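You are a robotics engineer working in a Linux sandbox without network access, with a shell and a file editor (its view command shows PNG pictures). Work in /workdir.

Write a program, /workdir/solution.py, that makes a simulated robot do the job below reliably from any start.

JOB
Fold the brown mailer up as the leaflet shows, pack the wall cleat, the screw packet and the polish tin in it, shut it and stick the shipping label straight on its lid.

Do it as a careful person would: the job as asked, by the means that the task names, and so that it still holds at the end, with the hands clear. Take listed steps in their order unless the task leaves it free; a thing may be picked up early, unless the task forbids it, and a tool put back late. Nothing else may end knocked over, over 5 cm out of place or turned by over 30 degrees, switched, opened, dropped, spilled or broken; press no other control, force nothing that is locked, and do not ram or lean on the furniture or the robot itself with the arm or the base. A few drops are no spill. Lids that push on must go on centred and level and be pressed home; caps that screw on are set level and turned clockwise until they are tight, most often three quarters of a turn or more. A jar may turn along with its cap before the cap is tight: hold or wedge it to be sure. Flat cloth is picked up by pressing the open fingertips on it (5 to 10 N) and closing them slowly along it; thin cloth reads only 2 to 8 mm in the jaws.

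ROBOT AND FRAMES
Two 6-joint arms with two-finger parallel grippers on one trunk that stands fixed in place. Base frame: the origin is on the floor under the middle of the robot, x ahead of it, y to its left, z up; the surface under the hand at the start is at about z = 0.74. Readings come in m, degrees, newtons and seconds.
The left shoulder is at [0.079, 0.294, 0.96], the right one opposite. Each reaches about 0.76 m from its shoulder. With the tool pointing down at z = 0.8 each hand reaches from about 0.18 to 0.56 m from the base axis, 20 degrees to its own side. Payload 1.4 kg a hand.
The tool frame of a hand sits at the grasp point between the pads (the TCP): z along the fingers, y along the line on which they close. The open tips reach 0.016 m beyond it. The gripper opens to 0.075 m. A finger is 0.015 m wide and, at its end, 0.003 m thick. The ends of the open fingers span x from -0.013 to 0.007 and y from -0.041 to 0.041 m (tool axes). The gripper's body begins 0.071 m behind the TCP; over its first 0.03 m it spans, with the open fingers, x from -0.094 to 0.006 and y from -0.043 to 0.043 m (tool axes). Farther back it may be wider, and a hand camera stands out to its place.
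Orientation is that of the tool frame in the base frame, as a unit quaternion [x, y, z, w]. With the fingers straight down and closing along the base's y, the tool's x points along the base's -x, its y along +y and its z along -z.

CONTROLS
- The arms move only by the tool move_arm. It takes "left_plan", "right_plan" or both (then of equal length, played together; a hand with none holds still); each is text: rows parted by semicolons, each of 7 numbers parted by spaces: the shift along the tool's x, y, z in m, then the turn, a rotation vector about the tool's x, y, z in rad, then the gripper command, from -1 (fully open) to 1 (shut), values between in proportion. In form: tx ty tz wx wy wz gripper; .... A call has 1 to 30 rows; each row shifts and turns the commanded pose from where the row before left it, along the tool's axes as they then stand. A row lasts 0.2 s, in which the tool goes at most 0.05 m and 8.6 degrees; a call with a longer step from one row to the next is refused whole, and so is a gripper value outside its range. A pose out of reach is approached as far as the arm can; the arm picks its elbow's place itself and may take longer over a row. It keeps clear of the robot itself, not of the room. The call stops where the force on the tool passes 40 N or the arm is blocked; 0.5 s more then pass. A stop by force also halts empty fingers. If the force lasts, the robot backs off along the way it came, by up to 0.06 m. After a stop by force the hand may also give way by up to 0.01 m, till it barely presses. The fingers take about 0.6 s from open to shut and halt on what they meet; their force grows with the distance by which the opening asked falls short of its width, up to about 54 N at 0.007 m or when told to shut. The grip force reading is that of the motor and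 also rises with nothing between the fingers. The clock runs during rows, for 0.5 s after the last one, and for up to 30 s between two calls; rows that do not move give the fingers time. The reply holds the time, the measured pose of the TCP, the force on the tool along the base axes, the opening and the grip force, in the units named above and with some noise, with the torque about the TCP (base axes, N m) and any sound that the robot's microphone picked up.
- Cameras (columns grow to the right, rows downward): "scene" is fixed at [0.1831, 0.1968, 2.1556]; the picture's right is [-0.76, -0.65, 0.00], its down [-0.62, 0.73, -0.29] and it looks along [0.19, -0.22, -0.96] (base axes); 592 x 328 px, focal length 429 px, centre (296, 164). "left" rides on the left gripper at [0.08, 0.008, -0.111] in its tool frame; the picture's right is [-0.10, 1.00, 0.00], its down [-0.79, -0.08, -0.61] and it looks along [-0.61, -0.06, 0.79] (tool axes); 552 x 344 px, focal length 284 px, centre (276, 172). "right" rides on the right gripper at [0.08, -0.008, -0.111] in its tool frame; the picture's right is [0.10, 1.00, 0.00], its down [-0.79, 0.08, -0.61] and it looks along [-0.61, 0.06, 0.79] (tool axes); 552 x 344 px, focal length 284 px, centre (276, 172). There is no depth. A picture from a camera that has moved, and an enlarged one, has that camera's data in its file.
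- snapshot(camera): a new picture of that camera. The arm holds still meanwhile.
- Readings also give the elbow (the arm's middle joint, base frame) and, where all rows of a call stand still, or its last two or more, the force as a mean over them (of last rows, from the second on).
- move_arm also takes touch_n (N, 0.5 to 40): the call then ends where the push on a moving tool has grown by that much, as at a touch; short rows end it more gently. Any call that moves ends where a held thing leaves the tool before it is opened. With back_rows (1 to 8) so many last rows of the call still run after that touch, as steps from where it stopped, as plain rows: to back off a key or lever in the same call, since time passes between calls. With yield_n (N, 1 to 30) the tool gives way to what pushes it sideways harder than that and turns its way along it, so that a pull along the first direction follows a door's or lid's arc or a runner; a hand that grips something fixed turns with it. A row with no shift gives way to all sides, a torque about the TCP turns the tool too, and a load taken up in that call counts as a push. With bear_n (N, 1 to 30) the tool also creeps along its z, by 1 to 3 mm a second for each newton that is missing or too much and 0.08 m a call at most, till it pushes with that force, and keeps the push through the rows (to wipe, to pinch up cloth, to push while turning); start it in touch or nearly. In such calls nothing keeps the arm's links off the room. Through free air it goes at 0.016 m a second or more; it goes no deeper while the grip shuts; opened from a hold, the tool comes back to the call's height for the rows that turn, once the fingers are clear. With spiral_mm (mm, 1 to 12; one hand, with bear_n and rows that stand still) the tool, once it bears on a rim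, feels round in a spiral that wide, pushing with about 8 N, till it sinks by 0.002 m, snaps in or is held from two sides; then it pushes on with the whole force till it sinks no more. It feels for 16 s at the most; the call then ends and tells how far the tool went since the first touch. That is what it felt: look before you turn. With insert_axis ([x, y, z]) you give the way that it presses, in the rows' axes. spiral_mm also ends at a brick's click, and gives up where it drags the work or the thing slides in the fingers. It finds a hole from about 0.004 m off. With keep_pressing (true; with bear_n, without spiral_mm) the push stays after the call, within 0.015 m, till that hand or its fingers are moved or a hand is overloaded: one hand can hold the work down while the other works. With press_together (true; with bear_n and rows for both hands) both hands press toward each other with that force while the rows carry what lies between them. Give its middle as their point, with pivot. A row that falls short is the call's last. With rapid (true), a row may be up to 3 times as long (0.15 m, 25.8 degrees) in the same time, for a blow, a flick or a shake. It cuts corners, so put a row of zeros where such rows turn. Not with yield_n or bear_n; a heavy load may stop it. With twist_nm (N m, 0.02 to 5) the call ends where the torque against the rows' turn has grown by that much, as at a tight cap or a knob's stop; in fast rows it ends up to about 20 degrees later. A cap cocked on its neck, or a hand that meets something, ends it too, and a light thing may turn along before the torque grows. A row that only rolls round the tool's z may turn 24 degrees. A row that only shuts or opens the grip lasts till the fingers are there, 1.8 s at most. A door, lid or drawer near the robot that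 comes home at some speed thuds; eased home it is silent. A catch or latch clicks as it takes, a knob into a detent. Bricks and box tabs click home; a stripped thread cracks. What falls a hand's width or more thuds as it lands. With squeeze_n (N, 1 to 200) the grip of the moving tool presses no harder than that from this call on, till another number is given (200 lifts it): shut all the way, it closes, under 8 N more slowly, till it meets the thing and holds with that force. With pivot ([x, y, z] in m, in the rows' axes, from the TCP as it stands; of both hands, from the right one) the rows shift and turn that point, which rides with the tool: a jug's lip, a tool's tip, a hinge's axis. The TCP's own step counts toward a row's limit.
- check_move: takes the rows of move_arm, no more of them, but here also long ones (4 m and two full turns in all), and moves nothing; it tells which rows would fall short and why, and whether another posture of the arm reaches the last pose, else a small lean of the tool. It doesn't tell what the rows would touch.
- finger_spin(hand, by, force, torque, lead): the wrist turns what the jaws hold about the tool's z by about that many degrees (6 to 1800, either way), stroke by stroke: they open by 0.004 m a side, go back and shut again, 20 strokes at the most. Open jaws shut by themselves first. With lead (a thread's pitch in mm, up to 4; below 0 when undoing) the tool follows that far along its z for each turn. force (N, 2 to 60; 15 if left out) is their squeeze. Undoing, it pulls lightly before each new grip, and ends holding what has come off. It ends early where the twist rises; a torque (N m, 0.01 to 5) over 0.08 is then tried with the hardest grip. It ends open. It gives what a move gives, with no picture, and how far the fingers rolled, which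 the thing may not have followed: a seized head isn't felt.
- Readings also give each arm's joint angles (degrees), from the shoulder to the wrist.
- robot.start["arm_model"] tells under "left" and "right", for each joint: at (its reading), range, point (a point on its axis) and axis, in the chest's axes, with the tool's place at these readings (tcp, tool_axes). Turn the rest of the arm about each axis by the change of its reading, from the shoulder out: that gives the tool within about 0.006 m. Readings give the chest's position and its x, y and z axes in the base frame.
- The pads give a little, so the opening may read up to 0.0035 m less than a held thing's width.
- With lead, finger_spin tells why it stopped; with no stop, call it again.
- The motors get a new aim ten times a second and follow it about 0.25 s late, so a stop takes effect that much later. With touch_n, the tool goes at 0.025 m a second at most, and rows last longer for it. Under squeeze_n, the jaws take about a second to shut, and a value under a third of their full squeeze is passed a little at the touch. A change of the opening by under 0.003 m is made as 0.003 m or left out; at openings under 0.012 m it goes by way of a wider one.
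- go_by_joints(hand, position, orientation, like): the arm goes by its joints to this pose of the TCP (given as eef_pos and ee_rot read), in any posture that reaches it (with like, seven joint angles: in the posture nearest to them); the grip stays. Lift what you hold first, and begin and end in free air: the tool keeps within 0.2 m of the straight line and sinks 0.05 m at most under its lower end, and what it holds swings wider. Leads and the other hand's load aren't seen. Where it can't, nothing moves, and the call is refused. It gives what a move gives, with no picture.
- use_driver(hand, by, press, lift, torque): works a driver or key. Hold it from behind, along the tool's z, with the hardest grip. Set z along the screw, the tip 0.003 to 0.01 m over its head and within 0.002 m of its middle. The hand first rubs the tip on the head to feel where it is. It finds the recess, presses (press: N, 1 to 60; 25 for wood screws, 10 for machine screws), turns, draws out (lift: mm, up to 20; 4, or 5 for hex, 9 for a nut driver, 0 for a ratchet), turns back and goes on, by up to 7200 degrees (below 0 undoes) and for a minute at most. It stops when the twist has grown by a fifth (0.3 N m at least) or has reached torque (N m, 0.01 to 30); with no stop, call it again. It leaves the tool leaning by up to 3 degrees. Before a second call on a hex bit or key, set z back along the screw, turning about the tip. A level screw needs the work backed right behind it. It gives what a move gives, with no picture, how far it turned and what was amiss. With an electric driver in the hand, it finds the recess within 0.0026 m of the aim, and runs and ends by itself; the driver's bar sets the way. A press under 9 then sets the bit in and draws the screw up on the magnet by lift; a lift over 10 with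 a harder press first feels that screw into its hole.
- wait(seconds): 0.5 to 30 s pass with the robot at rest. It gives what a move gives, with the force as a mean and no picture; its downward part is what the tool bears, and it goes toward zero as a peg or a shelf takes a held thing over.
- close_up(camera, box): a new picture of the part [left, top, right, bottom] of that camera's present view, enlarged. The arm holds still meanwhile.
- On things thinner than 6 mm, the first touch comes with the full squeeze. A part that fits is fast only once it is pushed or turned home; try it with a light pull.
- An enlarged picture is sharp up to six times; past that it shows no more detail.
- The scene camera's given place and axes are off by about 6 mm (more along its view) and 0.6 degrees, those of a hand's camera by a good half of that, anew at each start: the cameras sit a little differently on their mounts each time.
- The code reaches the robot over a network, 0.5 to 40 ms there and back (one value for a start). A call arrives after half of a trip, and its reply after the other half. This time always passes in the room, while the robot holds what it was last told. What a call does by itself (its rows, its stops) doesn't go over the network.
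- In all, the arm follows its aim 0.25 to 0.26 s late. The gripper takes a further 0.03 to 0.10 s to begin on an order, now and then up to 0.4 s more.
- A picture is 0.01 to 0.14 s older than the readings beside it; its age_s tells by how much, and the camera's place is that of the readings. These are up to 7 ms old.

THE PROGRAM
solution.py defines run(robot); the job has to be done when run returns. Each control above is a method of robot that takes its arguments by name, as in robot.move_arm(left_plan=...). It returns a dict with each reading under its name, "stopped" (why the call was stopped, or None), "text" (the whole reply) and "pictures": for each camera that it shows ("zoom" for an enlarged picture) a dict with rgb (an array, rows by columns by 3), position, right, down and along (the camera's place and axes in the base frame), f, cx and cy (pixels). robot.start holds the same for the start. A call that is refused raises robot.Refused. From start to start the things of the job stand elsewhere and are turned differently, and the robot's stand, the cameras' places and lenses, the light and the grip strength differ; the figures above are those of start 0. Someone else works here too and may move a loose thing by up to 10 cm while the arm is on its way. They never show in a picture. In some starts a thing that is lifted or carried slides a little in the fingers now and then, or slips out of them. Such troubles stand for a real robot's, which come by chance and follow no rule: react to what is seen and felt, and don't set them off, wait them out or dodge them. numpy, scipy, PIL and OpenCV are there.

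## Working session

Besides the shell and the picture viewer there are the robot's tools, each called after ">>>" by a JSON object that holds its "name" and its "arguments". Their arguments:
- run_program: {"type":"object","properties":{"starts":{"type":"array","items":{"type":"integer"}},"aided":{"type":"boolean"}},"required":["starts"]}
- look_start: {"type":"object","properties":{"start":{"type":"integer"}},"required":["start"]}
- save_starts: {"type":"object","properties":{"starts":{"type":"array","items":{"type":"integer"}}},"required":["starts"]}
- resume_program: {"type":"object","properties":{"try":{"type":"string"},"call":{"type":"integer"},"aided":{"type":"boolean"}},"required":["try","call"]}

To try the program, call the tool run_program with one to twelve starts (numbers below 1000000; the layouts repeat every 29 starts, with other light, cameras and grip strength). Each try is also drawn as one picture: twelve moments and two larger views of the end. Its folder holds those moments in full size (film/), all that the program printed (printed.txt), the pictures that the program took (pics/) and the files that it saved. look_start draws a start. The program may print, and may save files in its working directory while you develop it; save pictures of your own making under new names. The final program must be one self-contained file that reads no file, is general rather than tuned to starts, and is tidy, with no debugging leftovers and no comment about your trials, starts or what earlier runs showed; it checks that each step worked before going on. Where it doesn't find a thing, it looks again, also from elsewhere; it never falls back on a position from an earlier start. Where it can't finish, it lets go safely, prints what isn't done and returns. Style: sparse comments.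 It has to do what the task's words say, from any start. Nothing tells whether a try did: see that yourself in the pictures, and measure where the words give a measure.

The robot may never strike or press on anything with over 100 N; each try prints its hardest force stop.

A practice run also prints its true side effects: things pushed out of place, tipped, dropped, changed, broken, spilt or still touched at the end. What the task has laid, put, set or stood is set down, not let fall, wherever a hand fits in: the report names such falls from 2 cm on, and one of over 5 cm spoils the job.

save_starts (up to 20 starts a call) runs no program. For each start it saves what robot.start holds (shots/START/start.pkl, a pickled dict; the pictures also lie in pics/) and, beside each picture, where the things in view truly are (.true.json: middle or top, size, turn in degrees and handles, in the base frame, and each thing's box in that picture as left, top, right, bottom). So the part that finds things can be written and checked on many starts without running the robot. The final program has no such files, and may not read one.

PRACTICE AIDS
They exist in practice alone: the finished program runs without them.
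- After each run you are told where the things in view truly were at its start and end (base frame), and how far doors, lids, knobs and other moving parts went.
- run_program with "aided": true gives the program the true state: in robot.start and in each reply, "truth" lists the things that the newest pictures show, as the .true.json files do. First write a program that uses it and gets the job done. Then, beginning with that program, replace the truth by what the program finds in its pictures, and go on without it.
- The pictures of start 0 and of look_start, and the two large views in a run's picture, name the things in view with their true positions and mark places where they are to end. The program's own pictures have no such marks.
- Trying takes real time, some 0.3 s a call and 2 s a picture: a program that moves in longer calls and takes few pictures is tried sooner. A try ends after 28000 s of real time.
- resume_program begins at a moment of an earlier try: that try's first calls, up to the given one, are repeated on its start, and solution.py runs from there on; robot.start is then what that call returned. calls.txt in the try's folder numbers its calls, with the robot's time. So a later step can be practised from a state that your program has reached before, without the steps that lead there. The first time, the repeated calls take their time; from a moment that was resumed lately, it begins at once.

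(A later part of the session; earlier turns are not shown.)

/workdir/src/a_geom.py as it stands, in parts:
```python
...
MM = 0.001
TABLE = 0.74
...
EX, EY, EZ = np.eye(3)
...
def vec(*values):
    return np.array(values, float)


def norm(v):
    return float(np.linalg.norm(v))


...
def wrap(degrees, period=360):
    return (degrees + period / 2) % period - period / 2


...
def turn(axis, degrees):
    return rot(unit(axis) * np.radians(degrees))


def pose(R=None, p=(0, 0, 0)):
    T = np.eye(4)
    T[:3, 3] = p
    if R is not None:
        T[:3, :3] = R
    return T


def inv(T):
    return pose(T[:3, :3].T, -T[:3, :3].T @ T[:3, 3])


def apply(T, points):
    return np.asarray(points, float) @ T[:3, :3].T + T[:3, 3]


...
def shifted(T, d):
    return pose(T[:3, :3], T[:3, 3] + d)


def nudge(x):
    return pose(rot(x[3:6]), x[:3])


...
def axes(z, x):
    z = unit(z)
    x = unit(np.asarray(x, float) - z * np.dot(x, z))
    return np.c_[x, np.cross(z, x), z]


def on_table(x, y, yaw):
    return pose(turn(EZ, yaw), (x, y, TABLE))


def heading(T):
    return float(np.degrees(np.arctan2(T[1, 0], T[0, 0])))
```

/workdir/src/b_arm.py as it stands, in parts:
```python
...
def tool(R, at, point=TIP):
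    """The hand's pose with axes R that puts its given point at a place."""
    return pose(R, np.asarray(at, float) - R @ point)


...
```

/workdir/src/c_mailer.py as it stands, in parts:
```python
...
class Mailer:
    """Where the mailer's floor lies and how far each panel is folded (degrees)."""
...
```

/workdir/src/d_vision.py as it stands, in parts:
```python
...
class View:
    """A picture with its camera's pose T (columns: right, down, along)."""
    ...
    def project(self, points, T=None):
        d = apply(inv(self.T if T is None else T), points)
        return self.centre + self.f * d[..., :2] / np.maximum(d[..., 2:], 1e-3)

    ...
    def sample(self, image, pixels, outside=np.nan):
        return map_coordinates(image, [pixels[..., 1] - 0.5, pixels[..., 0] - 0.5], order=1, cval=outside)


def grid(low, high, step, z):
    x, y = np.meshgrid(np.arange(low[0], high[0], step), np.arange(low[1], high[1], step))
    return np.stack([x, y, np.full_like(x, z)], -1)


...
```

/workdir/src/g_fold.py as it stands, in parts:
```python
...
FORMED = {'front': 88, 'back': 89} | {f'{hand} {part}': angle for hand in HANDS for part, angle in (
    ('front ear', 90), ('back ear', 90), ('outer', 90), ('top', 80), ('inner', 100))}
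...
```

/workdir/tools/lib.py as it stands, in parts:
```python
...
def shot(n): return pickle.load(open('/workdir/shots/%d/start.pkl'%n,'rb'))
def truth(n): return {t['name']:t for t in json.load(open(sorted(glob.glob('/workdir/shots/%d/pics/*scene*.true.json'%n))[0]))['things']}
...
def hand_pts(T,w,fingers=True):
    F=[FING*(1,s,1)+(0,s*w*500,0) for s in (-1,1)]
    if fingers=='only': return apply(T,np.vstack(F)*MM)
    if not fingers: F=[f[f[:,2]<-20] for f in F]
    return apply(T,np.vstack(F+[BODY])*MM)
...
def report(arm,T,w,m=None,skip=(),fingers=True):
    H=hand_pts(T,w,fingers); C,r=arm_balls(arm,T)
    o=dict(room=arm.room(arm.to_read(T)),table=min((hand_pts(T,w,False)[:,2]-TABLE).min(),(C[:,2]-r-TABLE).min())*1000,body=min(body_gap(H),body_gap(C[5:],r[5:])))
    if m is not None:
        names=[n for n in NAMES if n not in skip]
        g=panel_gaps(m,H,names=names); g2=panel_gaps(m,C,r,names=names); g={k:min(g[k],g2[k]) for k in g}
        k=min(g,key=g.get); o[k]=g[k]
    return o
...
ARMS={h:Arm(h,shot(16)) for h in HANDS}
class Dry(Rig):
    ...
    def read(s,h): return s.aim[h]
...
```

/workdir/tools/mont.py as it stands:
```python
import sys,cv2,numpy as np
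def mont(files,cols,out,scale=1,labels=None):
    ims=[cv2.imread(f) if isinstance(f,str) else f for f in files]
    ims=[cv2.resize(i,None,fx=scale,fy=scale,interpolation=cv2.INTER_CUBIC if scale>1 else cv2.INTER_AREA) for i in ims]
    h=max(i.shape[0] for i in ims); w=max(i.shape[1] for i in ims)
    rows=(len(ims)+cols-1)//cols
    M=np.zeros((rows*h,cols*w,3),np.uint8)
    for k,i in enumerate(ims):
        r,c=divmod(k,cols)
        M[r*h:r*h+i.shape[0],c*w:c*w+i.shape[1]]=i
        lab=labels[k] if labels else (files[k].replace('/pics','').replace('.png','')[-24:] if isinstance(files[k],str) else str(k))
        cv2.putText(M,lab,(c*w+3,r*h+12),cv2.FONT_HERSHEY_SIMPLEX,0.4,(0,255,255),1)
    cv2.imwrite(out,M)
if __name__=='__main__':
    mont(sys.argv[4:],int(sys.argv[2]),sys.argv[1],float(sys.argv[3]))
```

View /workdir/v/a.png

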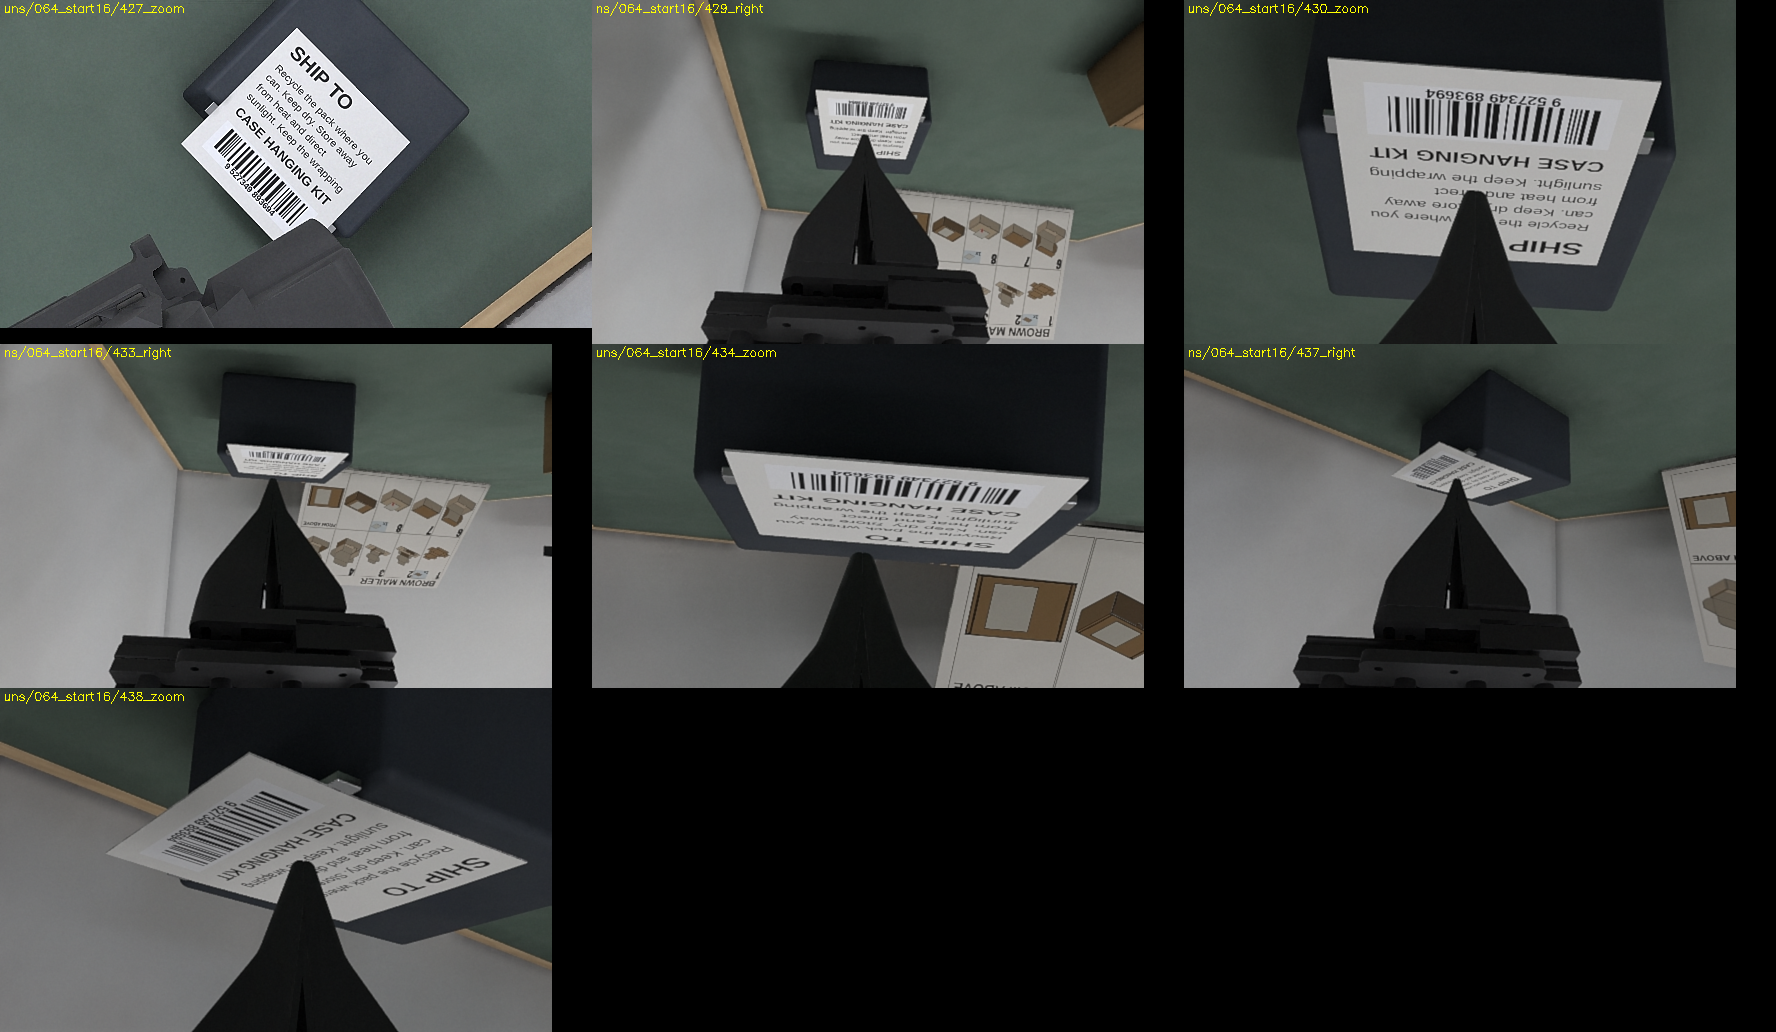

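```bash
cd /workdir && python3 - <<'E'
import cv2,json,glob
a=cv2.imread('runs/063_start16/film.png')[600:]
b=cv2.imread('runs/064_start16/pics/434_zoom.png')[190:340,360:552]; b=cv2.resize(b[::-1,::-1],None,fx=2.6,fy=2.6,interpolation=cv2.INTER_CUBIC)
import sys; sys.path.insert(0,'tools'); from mont import mont
import numpy as np
c=np.zeros((400,1280+b.shape[1],3),np.uint8); c[:,:1280]=a[:400]; c[:b.shape[0],1280:]=b[:400]
cv2.imwrite('v/a.png',c)
E
ls runs/063_start16/pics | tail -5; grep -l goal -r runs/063_start16 shots/16 | head; python3 - <<'E'
exec(open('/workdir/tools/lib.py').read())
for n in range(29):
    T=truth(n); l=T.get('shipping label'); f=T.get('label feeder')
    print(n, l and (l['centre'],l['yaw'],l['size'][:2]), f and f['size'], [k for k in (l or {}) if k not in('name','centre','size','yaw','tilt','foot_top_z','box')])
E
```

```text
420_right.png
421_zoom.json
421_zoom.png
423_scene.json
423_scene.png
runs/063_start16/solution.py
0 ([0.534, -0.397, 0.815], -81.0, [0.092, 0.1]) None []
1 ([0.479, -0.401, 0.815], -53.0, [0.092, 0.1]) None []
2 ([0.49, -0.423, 0.815], -54.0, [0.092, 0.1]) None []
3 ([0.434, -0.47, 0.815], -103.0, [0.092, 0.1]) None []
4 ([0.402, -0.331, 0.815], -116.0, [0.092, 0.1]) None []
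5 ([0.335, -0.348, 0.815], -122.0, [0.092, 0.1]) None []
6 ([0.56, -0.459, 0.815], -115.0, [0.092, 0.1]) None []
7 ([0.447, -0.383, 0.815], -107.0, [0.092, 0.1]) None []
8 ([0.537, -0.392, 0.815], -74.0, [0.092, 0.1]) None []
9 ([0.331, -0.395, 0.815], -73.0, [0.092, 0.1]) None []
10 ([0.418, -0.39, 0.815], -94.0, [0.092, 0.1]) None []
11 ([0.428, -0.39, 0.815], -64.0, [0.092, 0.1]) [0.12, 0.118, 0.075] []
12 ([0.352, -0.382, 0.815], -80.0, [0.092, 0.1]) None []
13 ([0.498, -0.425, 0.815], -74.0, [0.092, 0.1]) None []
14 ([0.248, -0.387, 0.815], -108.0, [0.092, 0.1]) None []
15 ([0.397, -0.412, 0.815], -88.0, [0.092, 0.1]) None []
16 ([0.49, -0.328, 0.815], -81.0, [0.092, 0.1]) [0.12, 0.118, 0.075] []
17 ([0.451, -0.588, 0.815], -101.0, [0.092, 0.1]) [0.12, 0.118, 0.075] []
18 ([0.4, -0.392, 0.815], -70.0, [0.092, 0.1]) None []
19 ([0.394, -0.358, 0.815], -76.0, [0.092, 0.1]) None []
20 ([0.31, -0.445, 0.815], -61.0, [0.092, 0.1]) None []
21 ([0.382, -0.481, 0.815], -90.0, [0.092, 0.1]) None []
22 ([0.34, -0.44, 0.815], -67.0, [0.092, 0.1]) None []
23 ([0.263, -0.363, 0.815], -118.0, [0.092, 0.1]) None []
24 ([0.387, -0.387, 0.815], -110.0, [0.092, 0.1]) None []
25 ([0.281, -0.387, 0.815], -102.0, [0.092, 0.1]) None []
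26 ([0.333, -0.376, 0.815], -88.0, [0.092, 0.1]) None []
27 ([0.343, -0.327, 0.815], -105.0, [0.092, 0.1]) [0.12, 0.118, 0.075] []
28 ([0.484, -0.352, 0.815], -58.0, [0.092, 0.1]) None []
```

View /workdir/v/a.png

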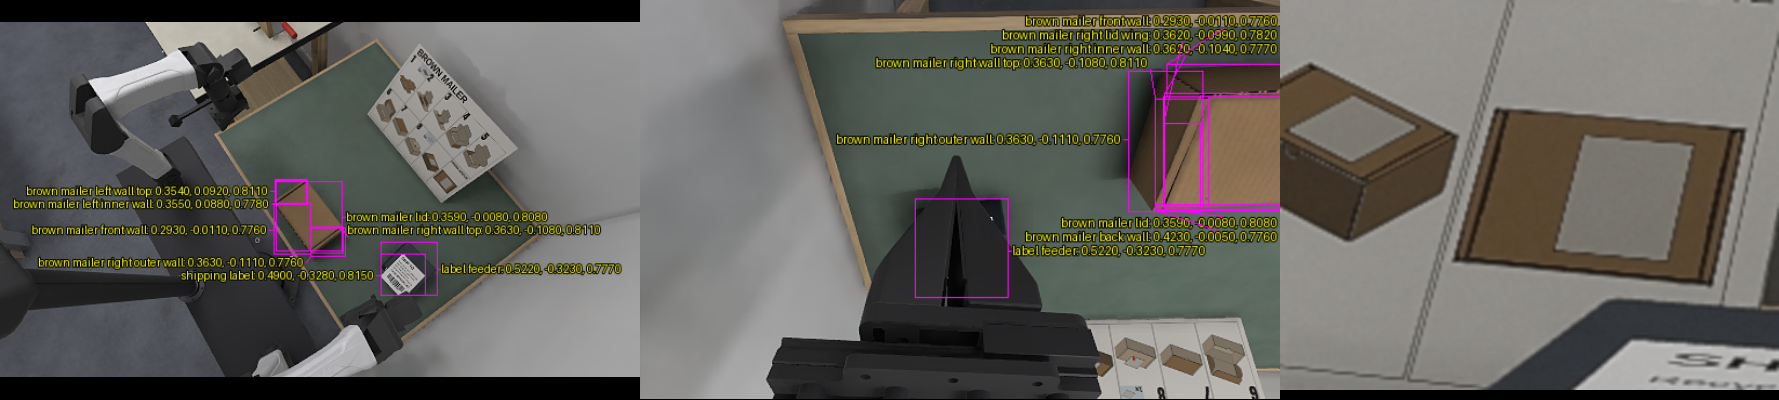

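```bash
cd /workdir && python3 - <<'E'
exec(open('/workdir/tools/lib.py').read())
ims=[]
for n in range(29):
    v=View(shot(n)['pictures']['scene'],'scene')
    # leaflet: bright neutral blob within x>0.55
    P=grid((0.55,-0.55),(1.15,0.45),0.0015,TABLE+0.1)
    px=v.project(P); im=np.stack([v.sample(v.rgb[...,c].astype(float),px,0) for c in (2,1,0)],-1).astype(np.uint8)
    im=im.transpose(1,0,2)[::-1,::-1]
    ims.append(cv2.resize(im,None,fx=0.45,fy=0.45,interpolation=cv2.INTER_AREA))
mont(ims,6,'v/a.png')
E
```

```text
(no output)
```

View /workdir/v/a.png

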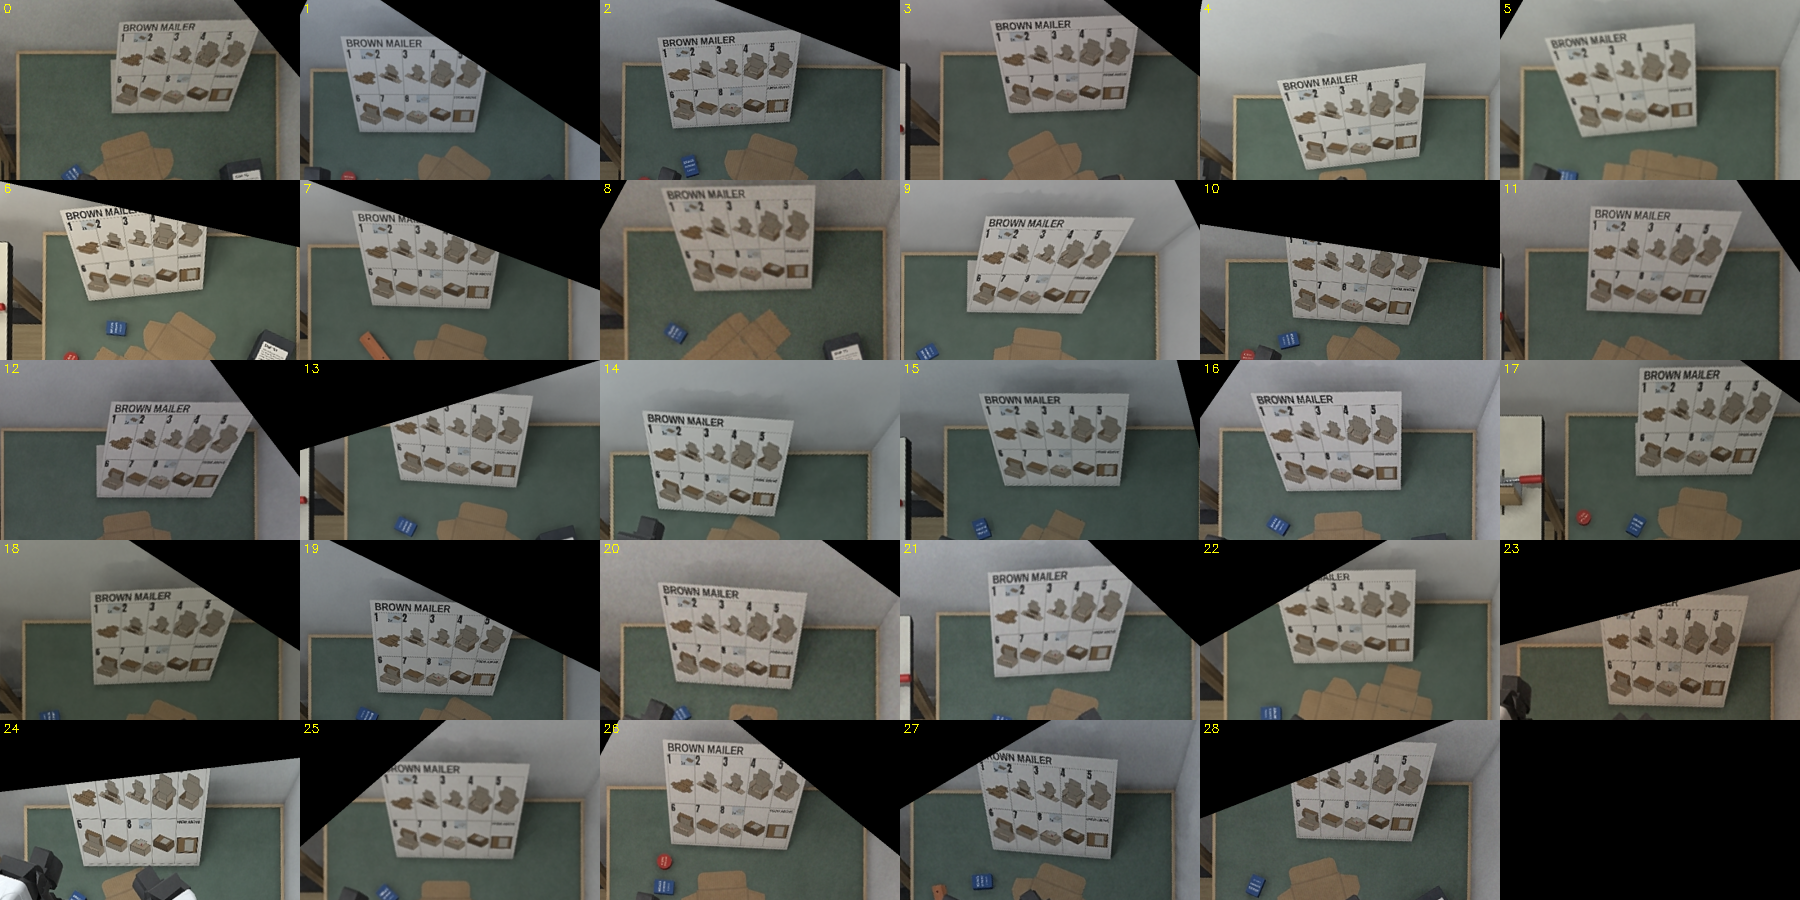

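```bash
cd /workdir && python3 - <<'E'
exec(open('/workdir/tools/lib.py').read())
H=cv2.getPerspectiveTransform(np.float32([(1497,109),(1746,129),(1711,286),(1455,262)]),np.float32([(-105,67),(105,67),(105,-67),(-105,-67)]))
print(cv2.perspectiveTransform(np.float32([[(1585,136),(1693,144),(1668,260),(1556,249)]]),H)[0])
arm=ARMS['right']
for n in range(29):
    l=truth(n)['shipping label']; L=on_table(*l['centre'][:2],l['yaw']); L[2,3]=0.815
    o=[]
    for lean in (-45,-30,-15,0,15,30):
        best=None
        for beta in range(0,85,5):
            R=L[:3,:3]@turn(EX,90-beta)@turn(EY,lean)@turn(EZ,90)@axes(-EZ,-EY)
            T=tool(R,apply(L,vec(0,-38,2)*MM)); ok=True
            for back,up in ((0,0),(0.03,0),(0,0.04)):
                q=report(arm,shifted(T,-R[:,2]*back+EZ*up),0.03)
                ok&=q['room']>5 and q['body']>5 and q['table']>10
            if ok: best=beta; break
        o.append(best)
    print(n,l['centre'][:2],l['yaw'],o)
E
```

```text
[[-25.5  49.6]
 [ 64.7  50.3]
 [ 66.3 -49.1]
 [-25.7 -48.5]]
0 [0.534, -0.397] -81.0 [20, 25, 25, 20, 15, None]
1 [0.479, -0.401] -53.0 [None, None, None, None, None, None]
2 [0.49, -0.423] -54.0 [None, None, None, None, None, None]
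3 [0.434, -0.47] -103.0 [20, 25, 30, 35, 30, None]
4 [0.402, -0.331] -116.0 [15, 10, 10, 20, 45, 50]
5 [0.335, -0.348] -122.0 [20, 25, 35, 40, 55, 65]
6 [0.56, -0.459] -115.0 [0, 5, 15, 20, 20, 20]
7 [0.447, -0.383] -107.0 [10, 15, 20, 35, 40, 35]
8 [0.537, -0.392] -74.0 [25, 25, 25, 20, 10, None]
9 [0.331, -0.395] -73.0 [70, 70, None, None, None, None]
10 [0.418, -0.39] -94.0 [20, 25, 40, 45, 40, None]
11 [0.428, -0.39] -64.0 [50, None, None, None, None, None]
12 [0.352, -0.382] -80.0 [50, 60, 60, None, None, None]
13 [0.498, -0.425] -74.0 [30, 30, 25, None, None, None]
14 [0.248, -0.387] -108.0 [70, 75, 75, 80, 80, None]
15 [0.397, -0.412] -88.0 [30, 45, 50, 45, None, None]
16 [0.49, -0.328] -81.0 [20, 25, 30, 25, 25, None]
17 [0.451, -0.588] -101.0 [25, 25, 25, 20, None, None]
18 [0.4, -0.392] -70.0 [55, 55, None, None, None, None]
19 [0.394, -0.358] -76.0 [35, 50, 55, 75, None, None]
20 [0.31, -0.445] -61.0 [None, None, None, None, None, None]
21 [0.382, -0.481] -90.0 [40, 50, 50, None, None, None]
22 [0.34, -0.44] -67.0 [None, None, None, None, None, None]
23 [0.263, -0.363] -118.0 [35, 55, 60, 65, 70, None]
24 [0.387, -0.387] -110.0 [10, 15, 30, 45, 50, 45]
25 [0.281, -0.387] -102.0 [50, 55, 65, 65, 75, None]
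26 [0.333, -0.376] -88.0 [50, 55, 60, 60, None, None]
27 [0.343, -0.327] -105.0 [25, 30, 35, 50, 60, 60]
28 [0.484, -0.352] -58.0 [40, 35, None, None, None, None]
```

```bash
cd /workdir && python3 - <<'E'
exec(open('/workdir/tools/lib.py').read())
arm=ARMS['right']
def feeder_gap(L,P):
    q=apply(inv(L),P)/MM; d=np.abs(q-(0,30,-37.5))-(60,61,37.5)
    return (np.linalg.norm(d.clip(0),axis=1)+d.max(1).clip(None,0)).min()
for n in range(29):
    l=truth(n)['shipping label']; L=on_table(*l['centre'][:2],l['yaw']); L[2,3]=0.815
    oo=[]
    for yaw in (90,-90):
      o=[]
      for lean in (-60,-45,-30,-15,0,15,30,45):
        ok_b=[]
        for beta in range(0,85,5):
            R=L[:3,:3]@turn(EX,90-beta)@turn(EY,lean)@turn(EZ,yaw)@axes(-EZ,-EY)
            T=tool(R,apply(L,vec(np.clip(lean,-35,35),-38,2)*MM)); ok=feeder_gap(L,hand_pts(T,0.02))>-1
            for back,up in ((0,0),(0.03,0),(0,0.04)):
                q=report(arm,shifted(T,-R[:,2]*back+EZ*up),0.03)
                ok&=q['room']>5 and q['body']>5 and q['table']>10
            if ok: ok_b.append(beta); break
        o.append('%2s'%(ok_b[0] if ok_b else '-'))
      oo.append(' '.join(o))
    print('%2d'%n,l['centre'][:2],l['yaw'],' | '.join(oo),sep='\t')
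E
```

```text
 0	[0.534, -0.397]	-81.0	10 20 25 25 20 15  -  - | 20 25 25 20 15  5  5  -
 1	[0.479, -0.401]	-53.0	 -  -  -  -  -  -  -  - | 50 35 20 10 10 15  -  -
 2	[0.49, -0.423]	-54.0	 -  -  -  -  -  -  -  - | 45 35 20 10 10 20  -  -
 3	[0.434, -0.47]	-103.0	15 15 25 30 35 30  -  - |  - 25 35 35 30 30 20 10
 4	[0.402, -0.331]	-116.0	 - 25 10 10 20 45 55 50 |  -  -  -  - 50 50 45 50
 5	[0.335, -0.348]	-122.0	 - 25 25 30 40 60 65  - |  -  -  -  - 65 65 80  -
 6	[0.56, -0.459]	-115.0	 -  0  5 10 20 20 20 15 |  -  5 10 20 20 20 15  5
 7	[0.447, -0.383]	-107.0	35 10 10 20 35 40 30  - |  -  -  - 35 40 25 25 15
 8	[0.537, -0.392]	-74.0	15 25 25 25 20 10  -  - | 25 30 25 20 10  5 10  -
 9	[0.331, -0.395]	-73.0	 - 65 70 75  -  -  -  - | 70 70 65 45 40 35 30  -
10	[0.418, -0.39]	-94.0	15 15 25 40 45 55  -  - |  -  - 40 45 35 30 15 15
11	[0.428, -0.39]	-64.0	45 55 55  -  -  -  -  - | 60 55 45 30 10 10 30  -
12	[0.352, -0.382]	-80.0	30 50 55 60  -  -  -  - |  - 60 60 50 35 35 30 35
13	[0.498, -0.425]	-74.0	25 30 30 25  -  -  -  - | 35 35 30 20 10  5 10  -
14	[0.248, -0.387]	-108.0	40 60 70 70 80  -  -  - |  -  -  - 80  -  -  -  -
15	[0.397, -0.412]	-88.0	15 25 40 50 45  -  -  - |  - 45 50 45 35 30 20 25
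16	[0.49, -0.328]	-81.0	15 15 20 30 25 20  -  - |  - 25 30 30 20 15  5 10
17	[0.451, -0.588]	-101.0	15 20 25 25 20  -  -  - | 25 30 25 25 20 20 10  -
18	[0.4, -0.392]	-70.0	45 50 60  -  -  -  -  - | 60 60 55 35 25 10 20  -
19	[0.394, -0.358]	-76.0	25 40 50 55 75  -  -  - |  - 55 55 45 30 25 10 35
20	[0.31, -0.445]	-61.0	 -  -  -  -  -  -  -  - |  -  - 80 50 45 35  -  -
21	[0.382, -0.481]	-90.0	25 35 50 50  -  -  -  - | 45 50 50 35 35 35 35  -
22	[0.34, -0.44]	-67.0	 -  -  -  -  -  -  -  - |  - 75 55 40 30 30 45  -
23	[0.263, -0.363]	-118.0	40 35 45 55 65 75  -  - |  -  -  -  - 80  -  -  -
24	[0.387, -0.387]	-110.0	35 15 10 25 45 50 55  - |  -  -  - 45 50 40 45 50
25	[0.281, -0.387]	-102.0	40 45 55 60 65  -  -  - |  -  -  - 65 70  -  -  -
26	[0.333, -0.376]	-88.0	30 50 50 60 60  -  -  - |  -  - 60 60 45 40 45 35
27	[0.343, -0.327]	-105.0	45 25 25 35 50 60 60  - |  -  -  - 75 60 55 45 60
28	[0.484, -0.352]	-58.0	40 40 40  -  -  -  -  - | 40 40 30 15 10 10 35  -
```

```bash
cd /workdir && python3 - <<'E'
exec(open('/workdir/tools/lib.py').read())
arm=ARMS['right']
SH=FORMED|{'left wing':93,'right wing':93,'lid':90,'tuck':90}
for X,Y,Z in ((0.385,0,-90),(0.385,-0.1,-90),(0.45,-0.05,-90),(0.385,0,-60)):
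    m=Mailer(on_table(X,Y,Z),SH); L=m.place@pose(None,vec(20,0,72)*MM); print(X,Y,Z)
    for yaw in (90,-90):
      o=[]
      for lean in (-60,-45,-30,-15,0,15,30,45):
        ok_b=''
        for beta in range(10,70,10):
            R=L[:3,:3]@turn(EX,90-beta)@turn(EY,lean)@turn(EZ,yaw)@axes(-EZ,-EY)
            T=tool(R,apply(L,vec(np.clip(lean,-35,35),-38,3)*MM)); ok='#'
            for back,up in ((0,0),(0.03,0),(0,0.06)):
                q=report(arm,shifted(T,-R[:,2]*back+EZ*up),0.01)
                if q['room']<5: ok='r'
                elif q['body']<5 or q['table']<10: ok='b'
            ok_b+=ok
        o.append('%d:%s'%(lean,ok_b))
      print('  ',yaw,' '.join(o))
E
```

```text
0.385 0 -90
   90 -60:rrrrrr -45:rrrrrr -30:rrrrrr -15:bbb### 0:bbb### 15:bbb### 30:rrb### 45:rrr###
   -90 -60:rrrrrr -45:rrrrrr -30:rrrrrr -15:rrrrrr 0:brrrrr 15:rrrrrr 30:rrr#rr 45:rrr###
0.385 -0.1 -90
   90 -60:rrrrrr -45:rrrrrr -30:bb#### -15:bbb### 0:bbb### 15:rrr### 30:rrrr## 45:rrrr##
   -90 -60:rrrrrr -45:rrrrrr -30:rrrrrr -15:rrrrrr 0:rrrrrr 15:rrrr## 30:rrrr## 45:rrr###
0.45 -0.05 -90
   90 -60:rrrrrr -45:rrrrrr -30:###### -15:b##### 0:b##### 15:rb#### 30:rr#### 45:rrr###
   -90 -60:rrrrrr -45:rrrrrr -30:rrrrrr -15:rrrrrr 0:r#rrrr 15:rr#### 30:rr#### 45:rr####
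0.385 0 -60
   90 -60:rrrrrr -45:bbbbb# -30:bbbb## -15:bbb### 0:rr#### 15:rr#### 30:rr#### 45:r#####
   -90 -60:rrrrrr -45:rrrrrr -30:brrrrr -15:rr#### 0:rr#### 15:rr#### 30:r##### 45:r#####
```

```bash
cd /workdir && cat > src/d_xlabel.py <<'E'


LABEL = vec(92, 100) * MM
FEEDER = vec((-60, -31), (60, -31), (60, 91), (-60, 91)) * MM
FEEDER_TOP = TABLE + 0.075


def rectangle(size):
    return vec((-1, -1), (1, -1), (1, 1), (-1, 1)) * size / 2


def flat(points, z=0.0):
    return np.c_[points, np.full(len(points), z)]


def stencil(outlines, yaw, step, half):
    shape = np.zeros((2 * half + 1,) * 2, np.uint8)
    for outline in outlines:
        corners = outline @ turn(EZ, yaw)[:2, :2].T / step + half
        cv2.fillPoly(shape, [np.round(corners * 16).astype(np.int32)], 1, shift=4)
    return shape.astype(np.float32)


def unprinted(view, at):
    """The picture's brightness with fine print at this place wiped out."""
    width = 2 * int(4 * MM * view.f / norm(at - view.T[:3, 3])) + 3
    return np.log(cv2.morphologyEx(view.light, cv2.MORPH_CLOSE, np.ones((width, width), np.uint8)) + 10)


def find_label(view):
    """Best match for a white, printed label on a dark feeder: its pose (y into the feeder) and a score."""
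    step, low, half = 3 * MM, vec(0.05, -0.85), 38
    pixels = view.project(grid(low, (0.9, 0.7), step, FEEDER_TOP))
    light = np.log(view.sample(view.light, pixels, 60) + 10).astype(np.float32)
    white = cv2.morphologyEx(light, cv2.MORPH_CLOSE, np.ones((5, 5), np.uint8))
    best = (-np.inf, None)
    for yaw in range(-180, 180, 4):
        label = stencil([rectangle(LABEL - 0.006)], yaw, step, half)
        rest = stencil([FEEDER * 0.95], yaw, step, half) * (1 - stencil([rectangle(LABEL + 0.008)], yaw, step, half))
        mean = [cv2.matchTemplate(image, shape / shape.sum(), cv2.TM_CCORR)
                for image, shape in ((white, label), (white, rest), (white - light, label))]
        _, score, _, spot = cv2.minMaxLoc((mean[0] - mean[1]) * np.minimum(mean[2] / 0.08, 1))
        if score > best[0]:
            best = (score, pose(turn(EZ, yaw), (*(low + (vec(*spot) + half) * step), FEEDER_TOP)))
    return best[1], best[0]


def fit_label(views, start, sd, spans=(8, 4, 2, 1.5)):
    """Fits a flat label's pose to its edges (spans in mm); also the share of the edges that fit."""
    corners = flat(rectangle(LABEL))
    points = np.concatenate([np.linspace(a, b, 22)[1:-1] for a, b in zip(corners, np.roll(corners, -1, 0))])
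    out = np.repeat([-EY, EX, EY, -EX], 20, 0)
    images = [unprinted(view, start[:3, 3]) for view in views]
    x = np.zeros(6)
    for span in spans:
        T, found = start @ nudge(x * sd), []
        for view, image in zip(views, images):
            s = np.arange(-span - 1, span + 1.01, 0.25)
            line = view.sample(image, view.project(apply(T, points[:, None] + s[:, None] * MM * out[:, None])))
            drop = np.nan_to_num(line[:, :-8] - line[:, 8:]).clip(0)
            peak = (drop * (drop > 0.7 * drop.max(1)[:, None])) ** 2
            offset = peak @ s[4:-4] / (peak.sum(1) + 1e-9)
            ok = drop.max(1) > 0.1
            found.append((view, view.rays(view.project(apply(T, points + offset[:, None] * MM * out)))[ok], ok))

        def misfit(x):
            back, r = inv(start @ nudge(x * sd)), []
            for view, rays, ok in found:
                eye, d = apply(back, view.T[:3, 3]), rays @ back[:3, :3].T
                r.append(((eye - d * eye[2] / d[:, 2:] - points[ok]) * out[ok]).sum(1) / MM)
            return np.concatenate(r)

        x = least_squares(lambda x: np.r_[misfit(x) / (0.2 * span), x], x, loss='cauchy').x
    return start @ nudge(x * sd), (np.abs(misfit(x)) < 1.2).sum() / len(points) / len(views)
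E
python3 - <<'E'
exec(open('/workdir/tools/lib.py').read())
import time
for n in range(29):
    v=View(shot(n)['pictures']['scene'],'scene'); t0=time.time()
    L,s=find_label(v); L2,k=fit_label([v],L,vec(.01,.01,1e-5,1e-5,1e-5,.1),(8,5,3))
    l=truth(n)['shipping label']
    print(n,'%.2f'%s,(L[:2,3]-l['centre'][:2])*1000,'%.0f'%wrap(heading(L)-l['yaw']),(L2[:2,3]-l['centre'][:2])*1000,'%.1f %.2f %.1fs'%(wrap(heading(L2)-l['yaw']),k,time.time()-t0))
E
```

```text
0 0.88 [-28. 885.] -99 [-28. 885.] -99.0 0.00 0.7s
1 0.89 [-6. -5.] 85 [-11.7  -4.2] 90.0 0.50 0.7s
2 1.15 [-2.  8.] 86 [1.2 9.5] 89.1 0.49 0.7s
3 0.78 [-9. -2.] 91 [-4.   0.4] 89.8 0.51 0.7s
4 0.78 [8. 3.] 84 [ 4.3 -4.7] 83.4 0.24 0.7s
5 0.66 [ 15. 302.] 78 [ 16.3 315.3] 85.5 0.16 0.7s
6 1.01 [-6. -1.] 3 [-6.2  0.1] -0.3 0.79 0.7s
7 1.02 [-163.  892.] 3 [-161.6  880.7] 9.3 0.36 0.7s
8 1.02 [-259.  391.] -62 [-258.3  388.5] -53.3 0.16 0.7s
9 0.50 [319. 979.] 105 [319.6 978. ] 105.2 0.01 0.7s
10 1.17 [  1. -10.] 94 [ 5.7 -7.3] 90.4 0.51 0.7s
11 0.98 [ 24. 869.] 140 [ 26.3 888.6] 152.1 0.40 0.7s
12 0.92 [ 73. 942.] -180 [ 75.1 956.5] 169.9 0.31 0.7s
13 0.88 [  5. -11.] 2 [  5.5 -12.1] -2.4 0.44 0.6s
14 0.78 [ 24. 953.] 128 [ 21.1 969.3] 113.6 0.16 0.7s
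15 0.86 [-2.  0.] 0 [-4.1 -0.8] -0.1 0.69 0.7s
16 0.81 [-5.  6.] -91 [-0.7 -2.5] -90.8 0.49 0.7s
17 1.02 [  1. -13.] 85 [ 6.9 -8.1] 89.2 0.47 0.7s
18 0.59 [-20. 898.] 154 [ -9.1 911.6] 158.1 0.39 0.7s
19 0.97 [-2.  6.] 0 [-1.4  2.8] -0.5 0.72 0.7s
20 0.68 [-2. 15.] 93 [-4.1 21.6] 89.5 0.46 0.6s
21 0.64 [133. 918.] -46 [147.2 933.3] -22.0 0.05 0.7s
22 0.78 [7. 4.] -1 [8.3 4.2] -0.2 0.50 0.7s
23 0.79 [225. 302.] 150 [222.8 299.8] 135.5 0.16 0.6s
24 0.90 [158. 248.] 134 [152.6 246.8] 121.2 0.24 0.7s
25 0.60 [ 87. 260.] 58 [ 84.6 271.4] 55.1 0.10 0.6s
26 0.83 [2. 9.] -12 [1.8 2.6] -0.2 0.50 0.7s
27 0.96 [-2. 11.] -91 [-1.8  1.9] -90.1 0.45 0.7s
28 1.20 [16.  0.] 90 [17.   3.7] 89.9 0.49 0.7s
```

```bash
cd /workdir && python3 - <<'E'
exec(open('/workdir/tools/lib.py').read())
ims=[]
for n in range(29):
    v=View(shot(n)['pictures']['scene'],'scene'); l=truth(n)['shipping label']; L=on_table(*l['centre'][:2],l['yaw']); L[2,3]=0.815
    P=apply(L,grid((-0.12,-0.1),(0.12,0.14),0.0015,0))
    px=v.project(P); im=np.stack([v.sample(v.rgb[...,c].astype(float),px,0) for c in (2,1,0)],-1).astype(np.uint8)
    ims.append(im[::-1])
mont(ims,10,'v/a.png')
E
```

```text
(no output)
```

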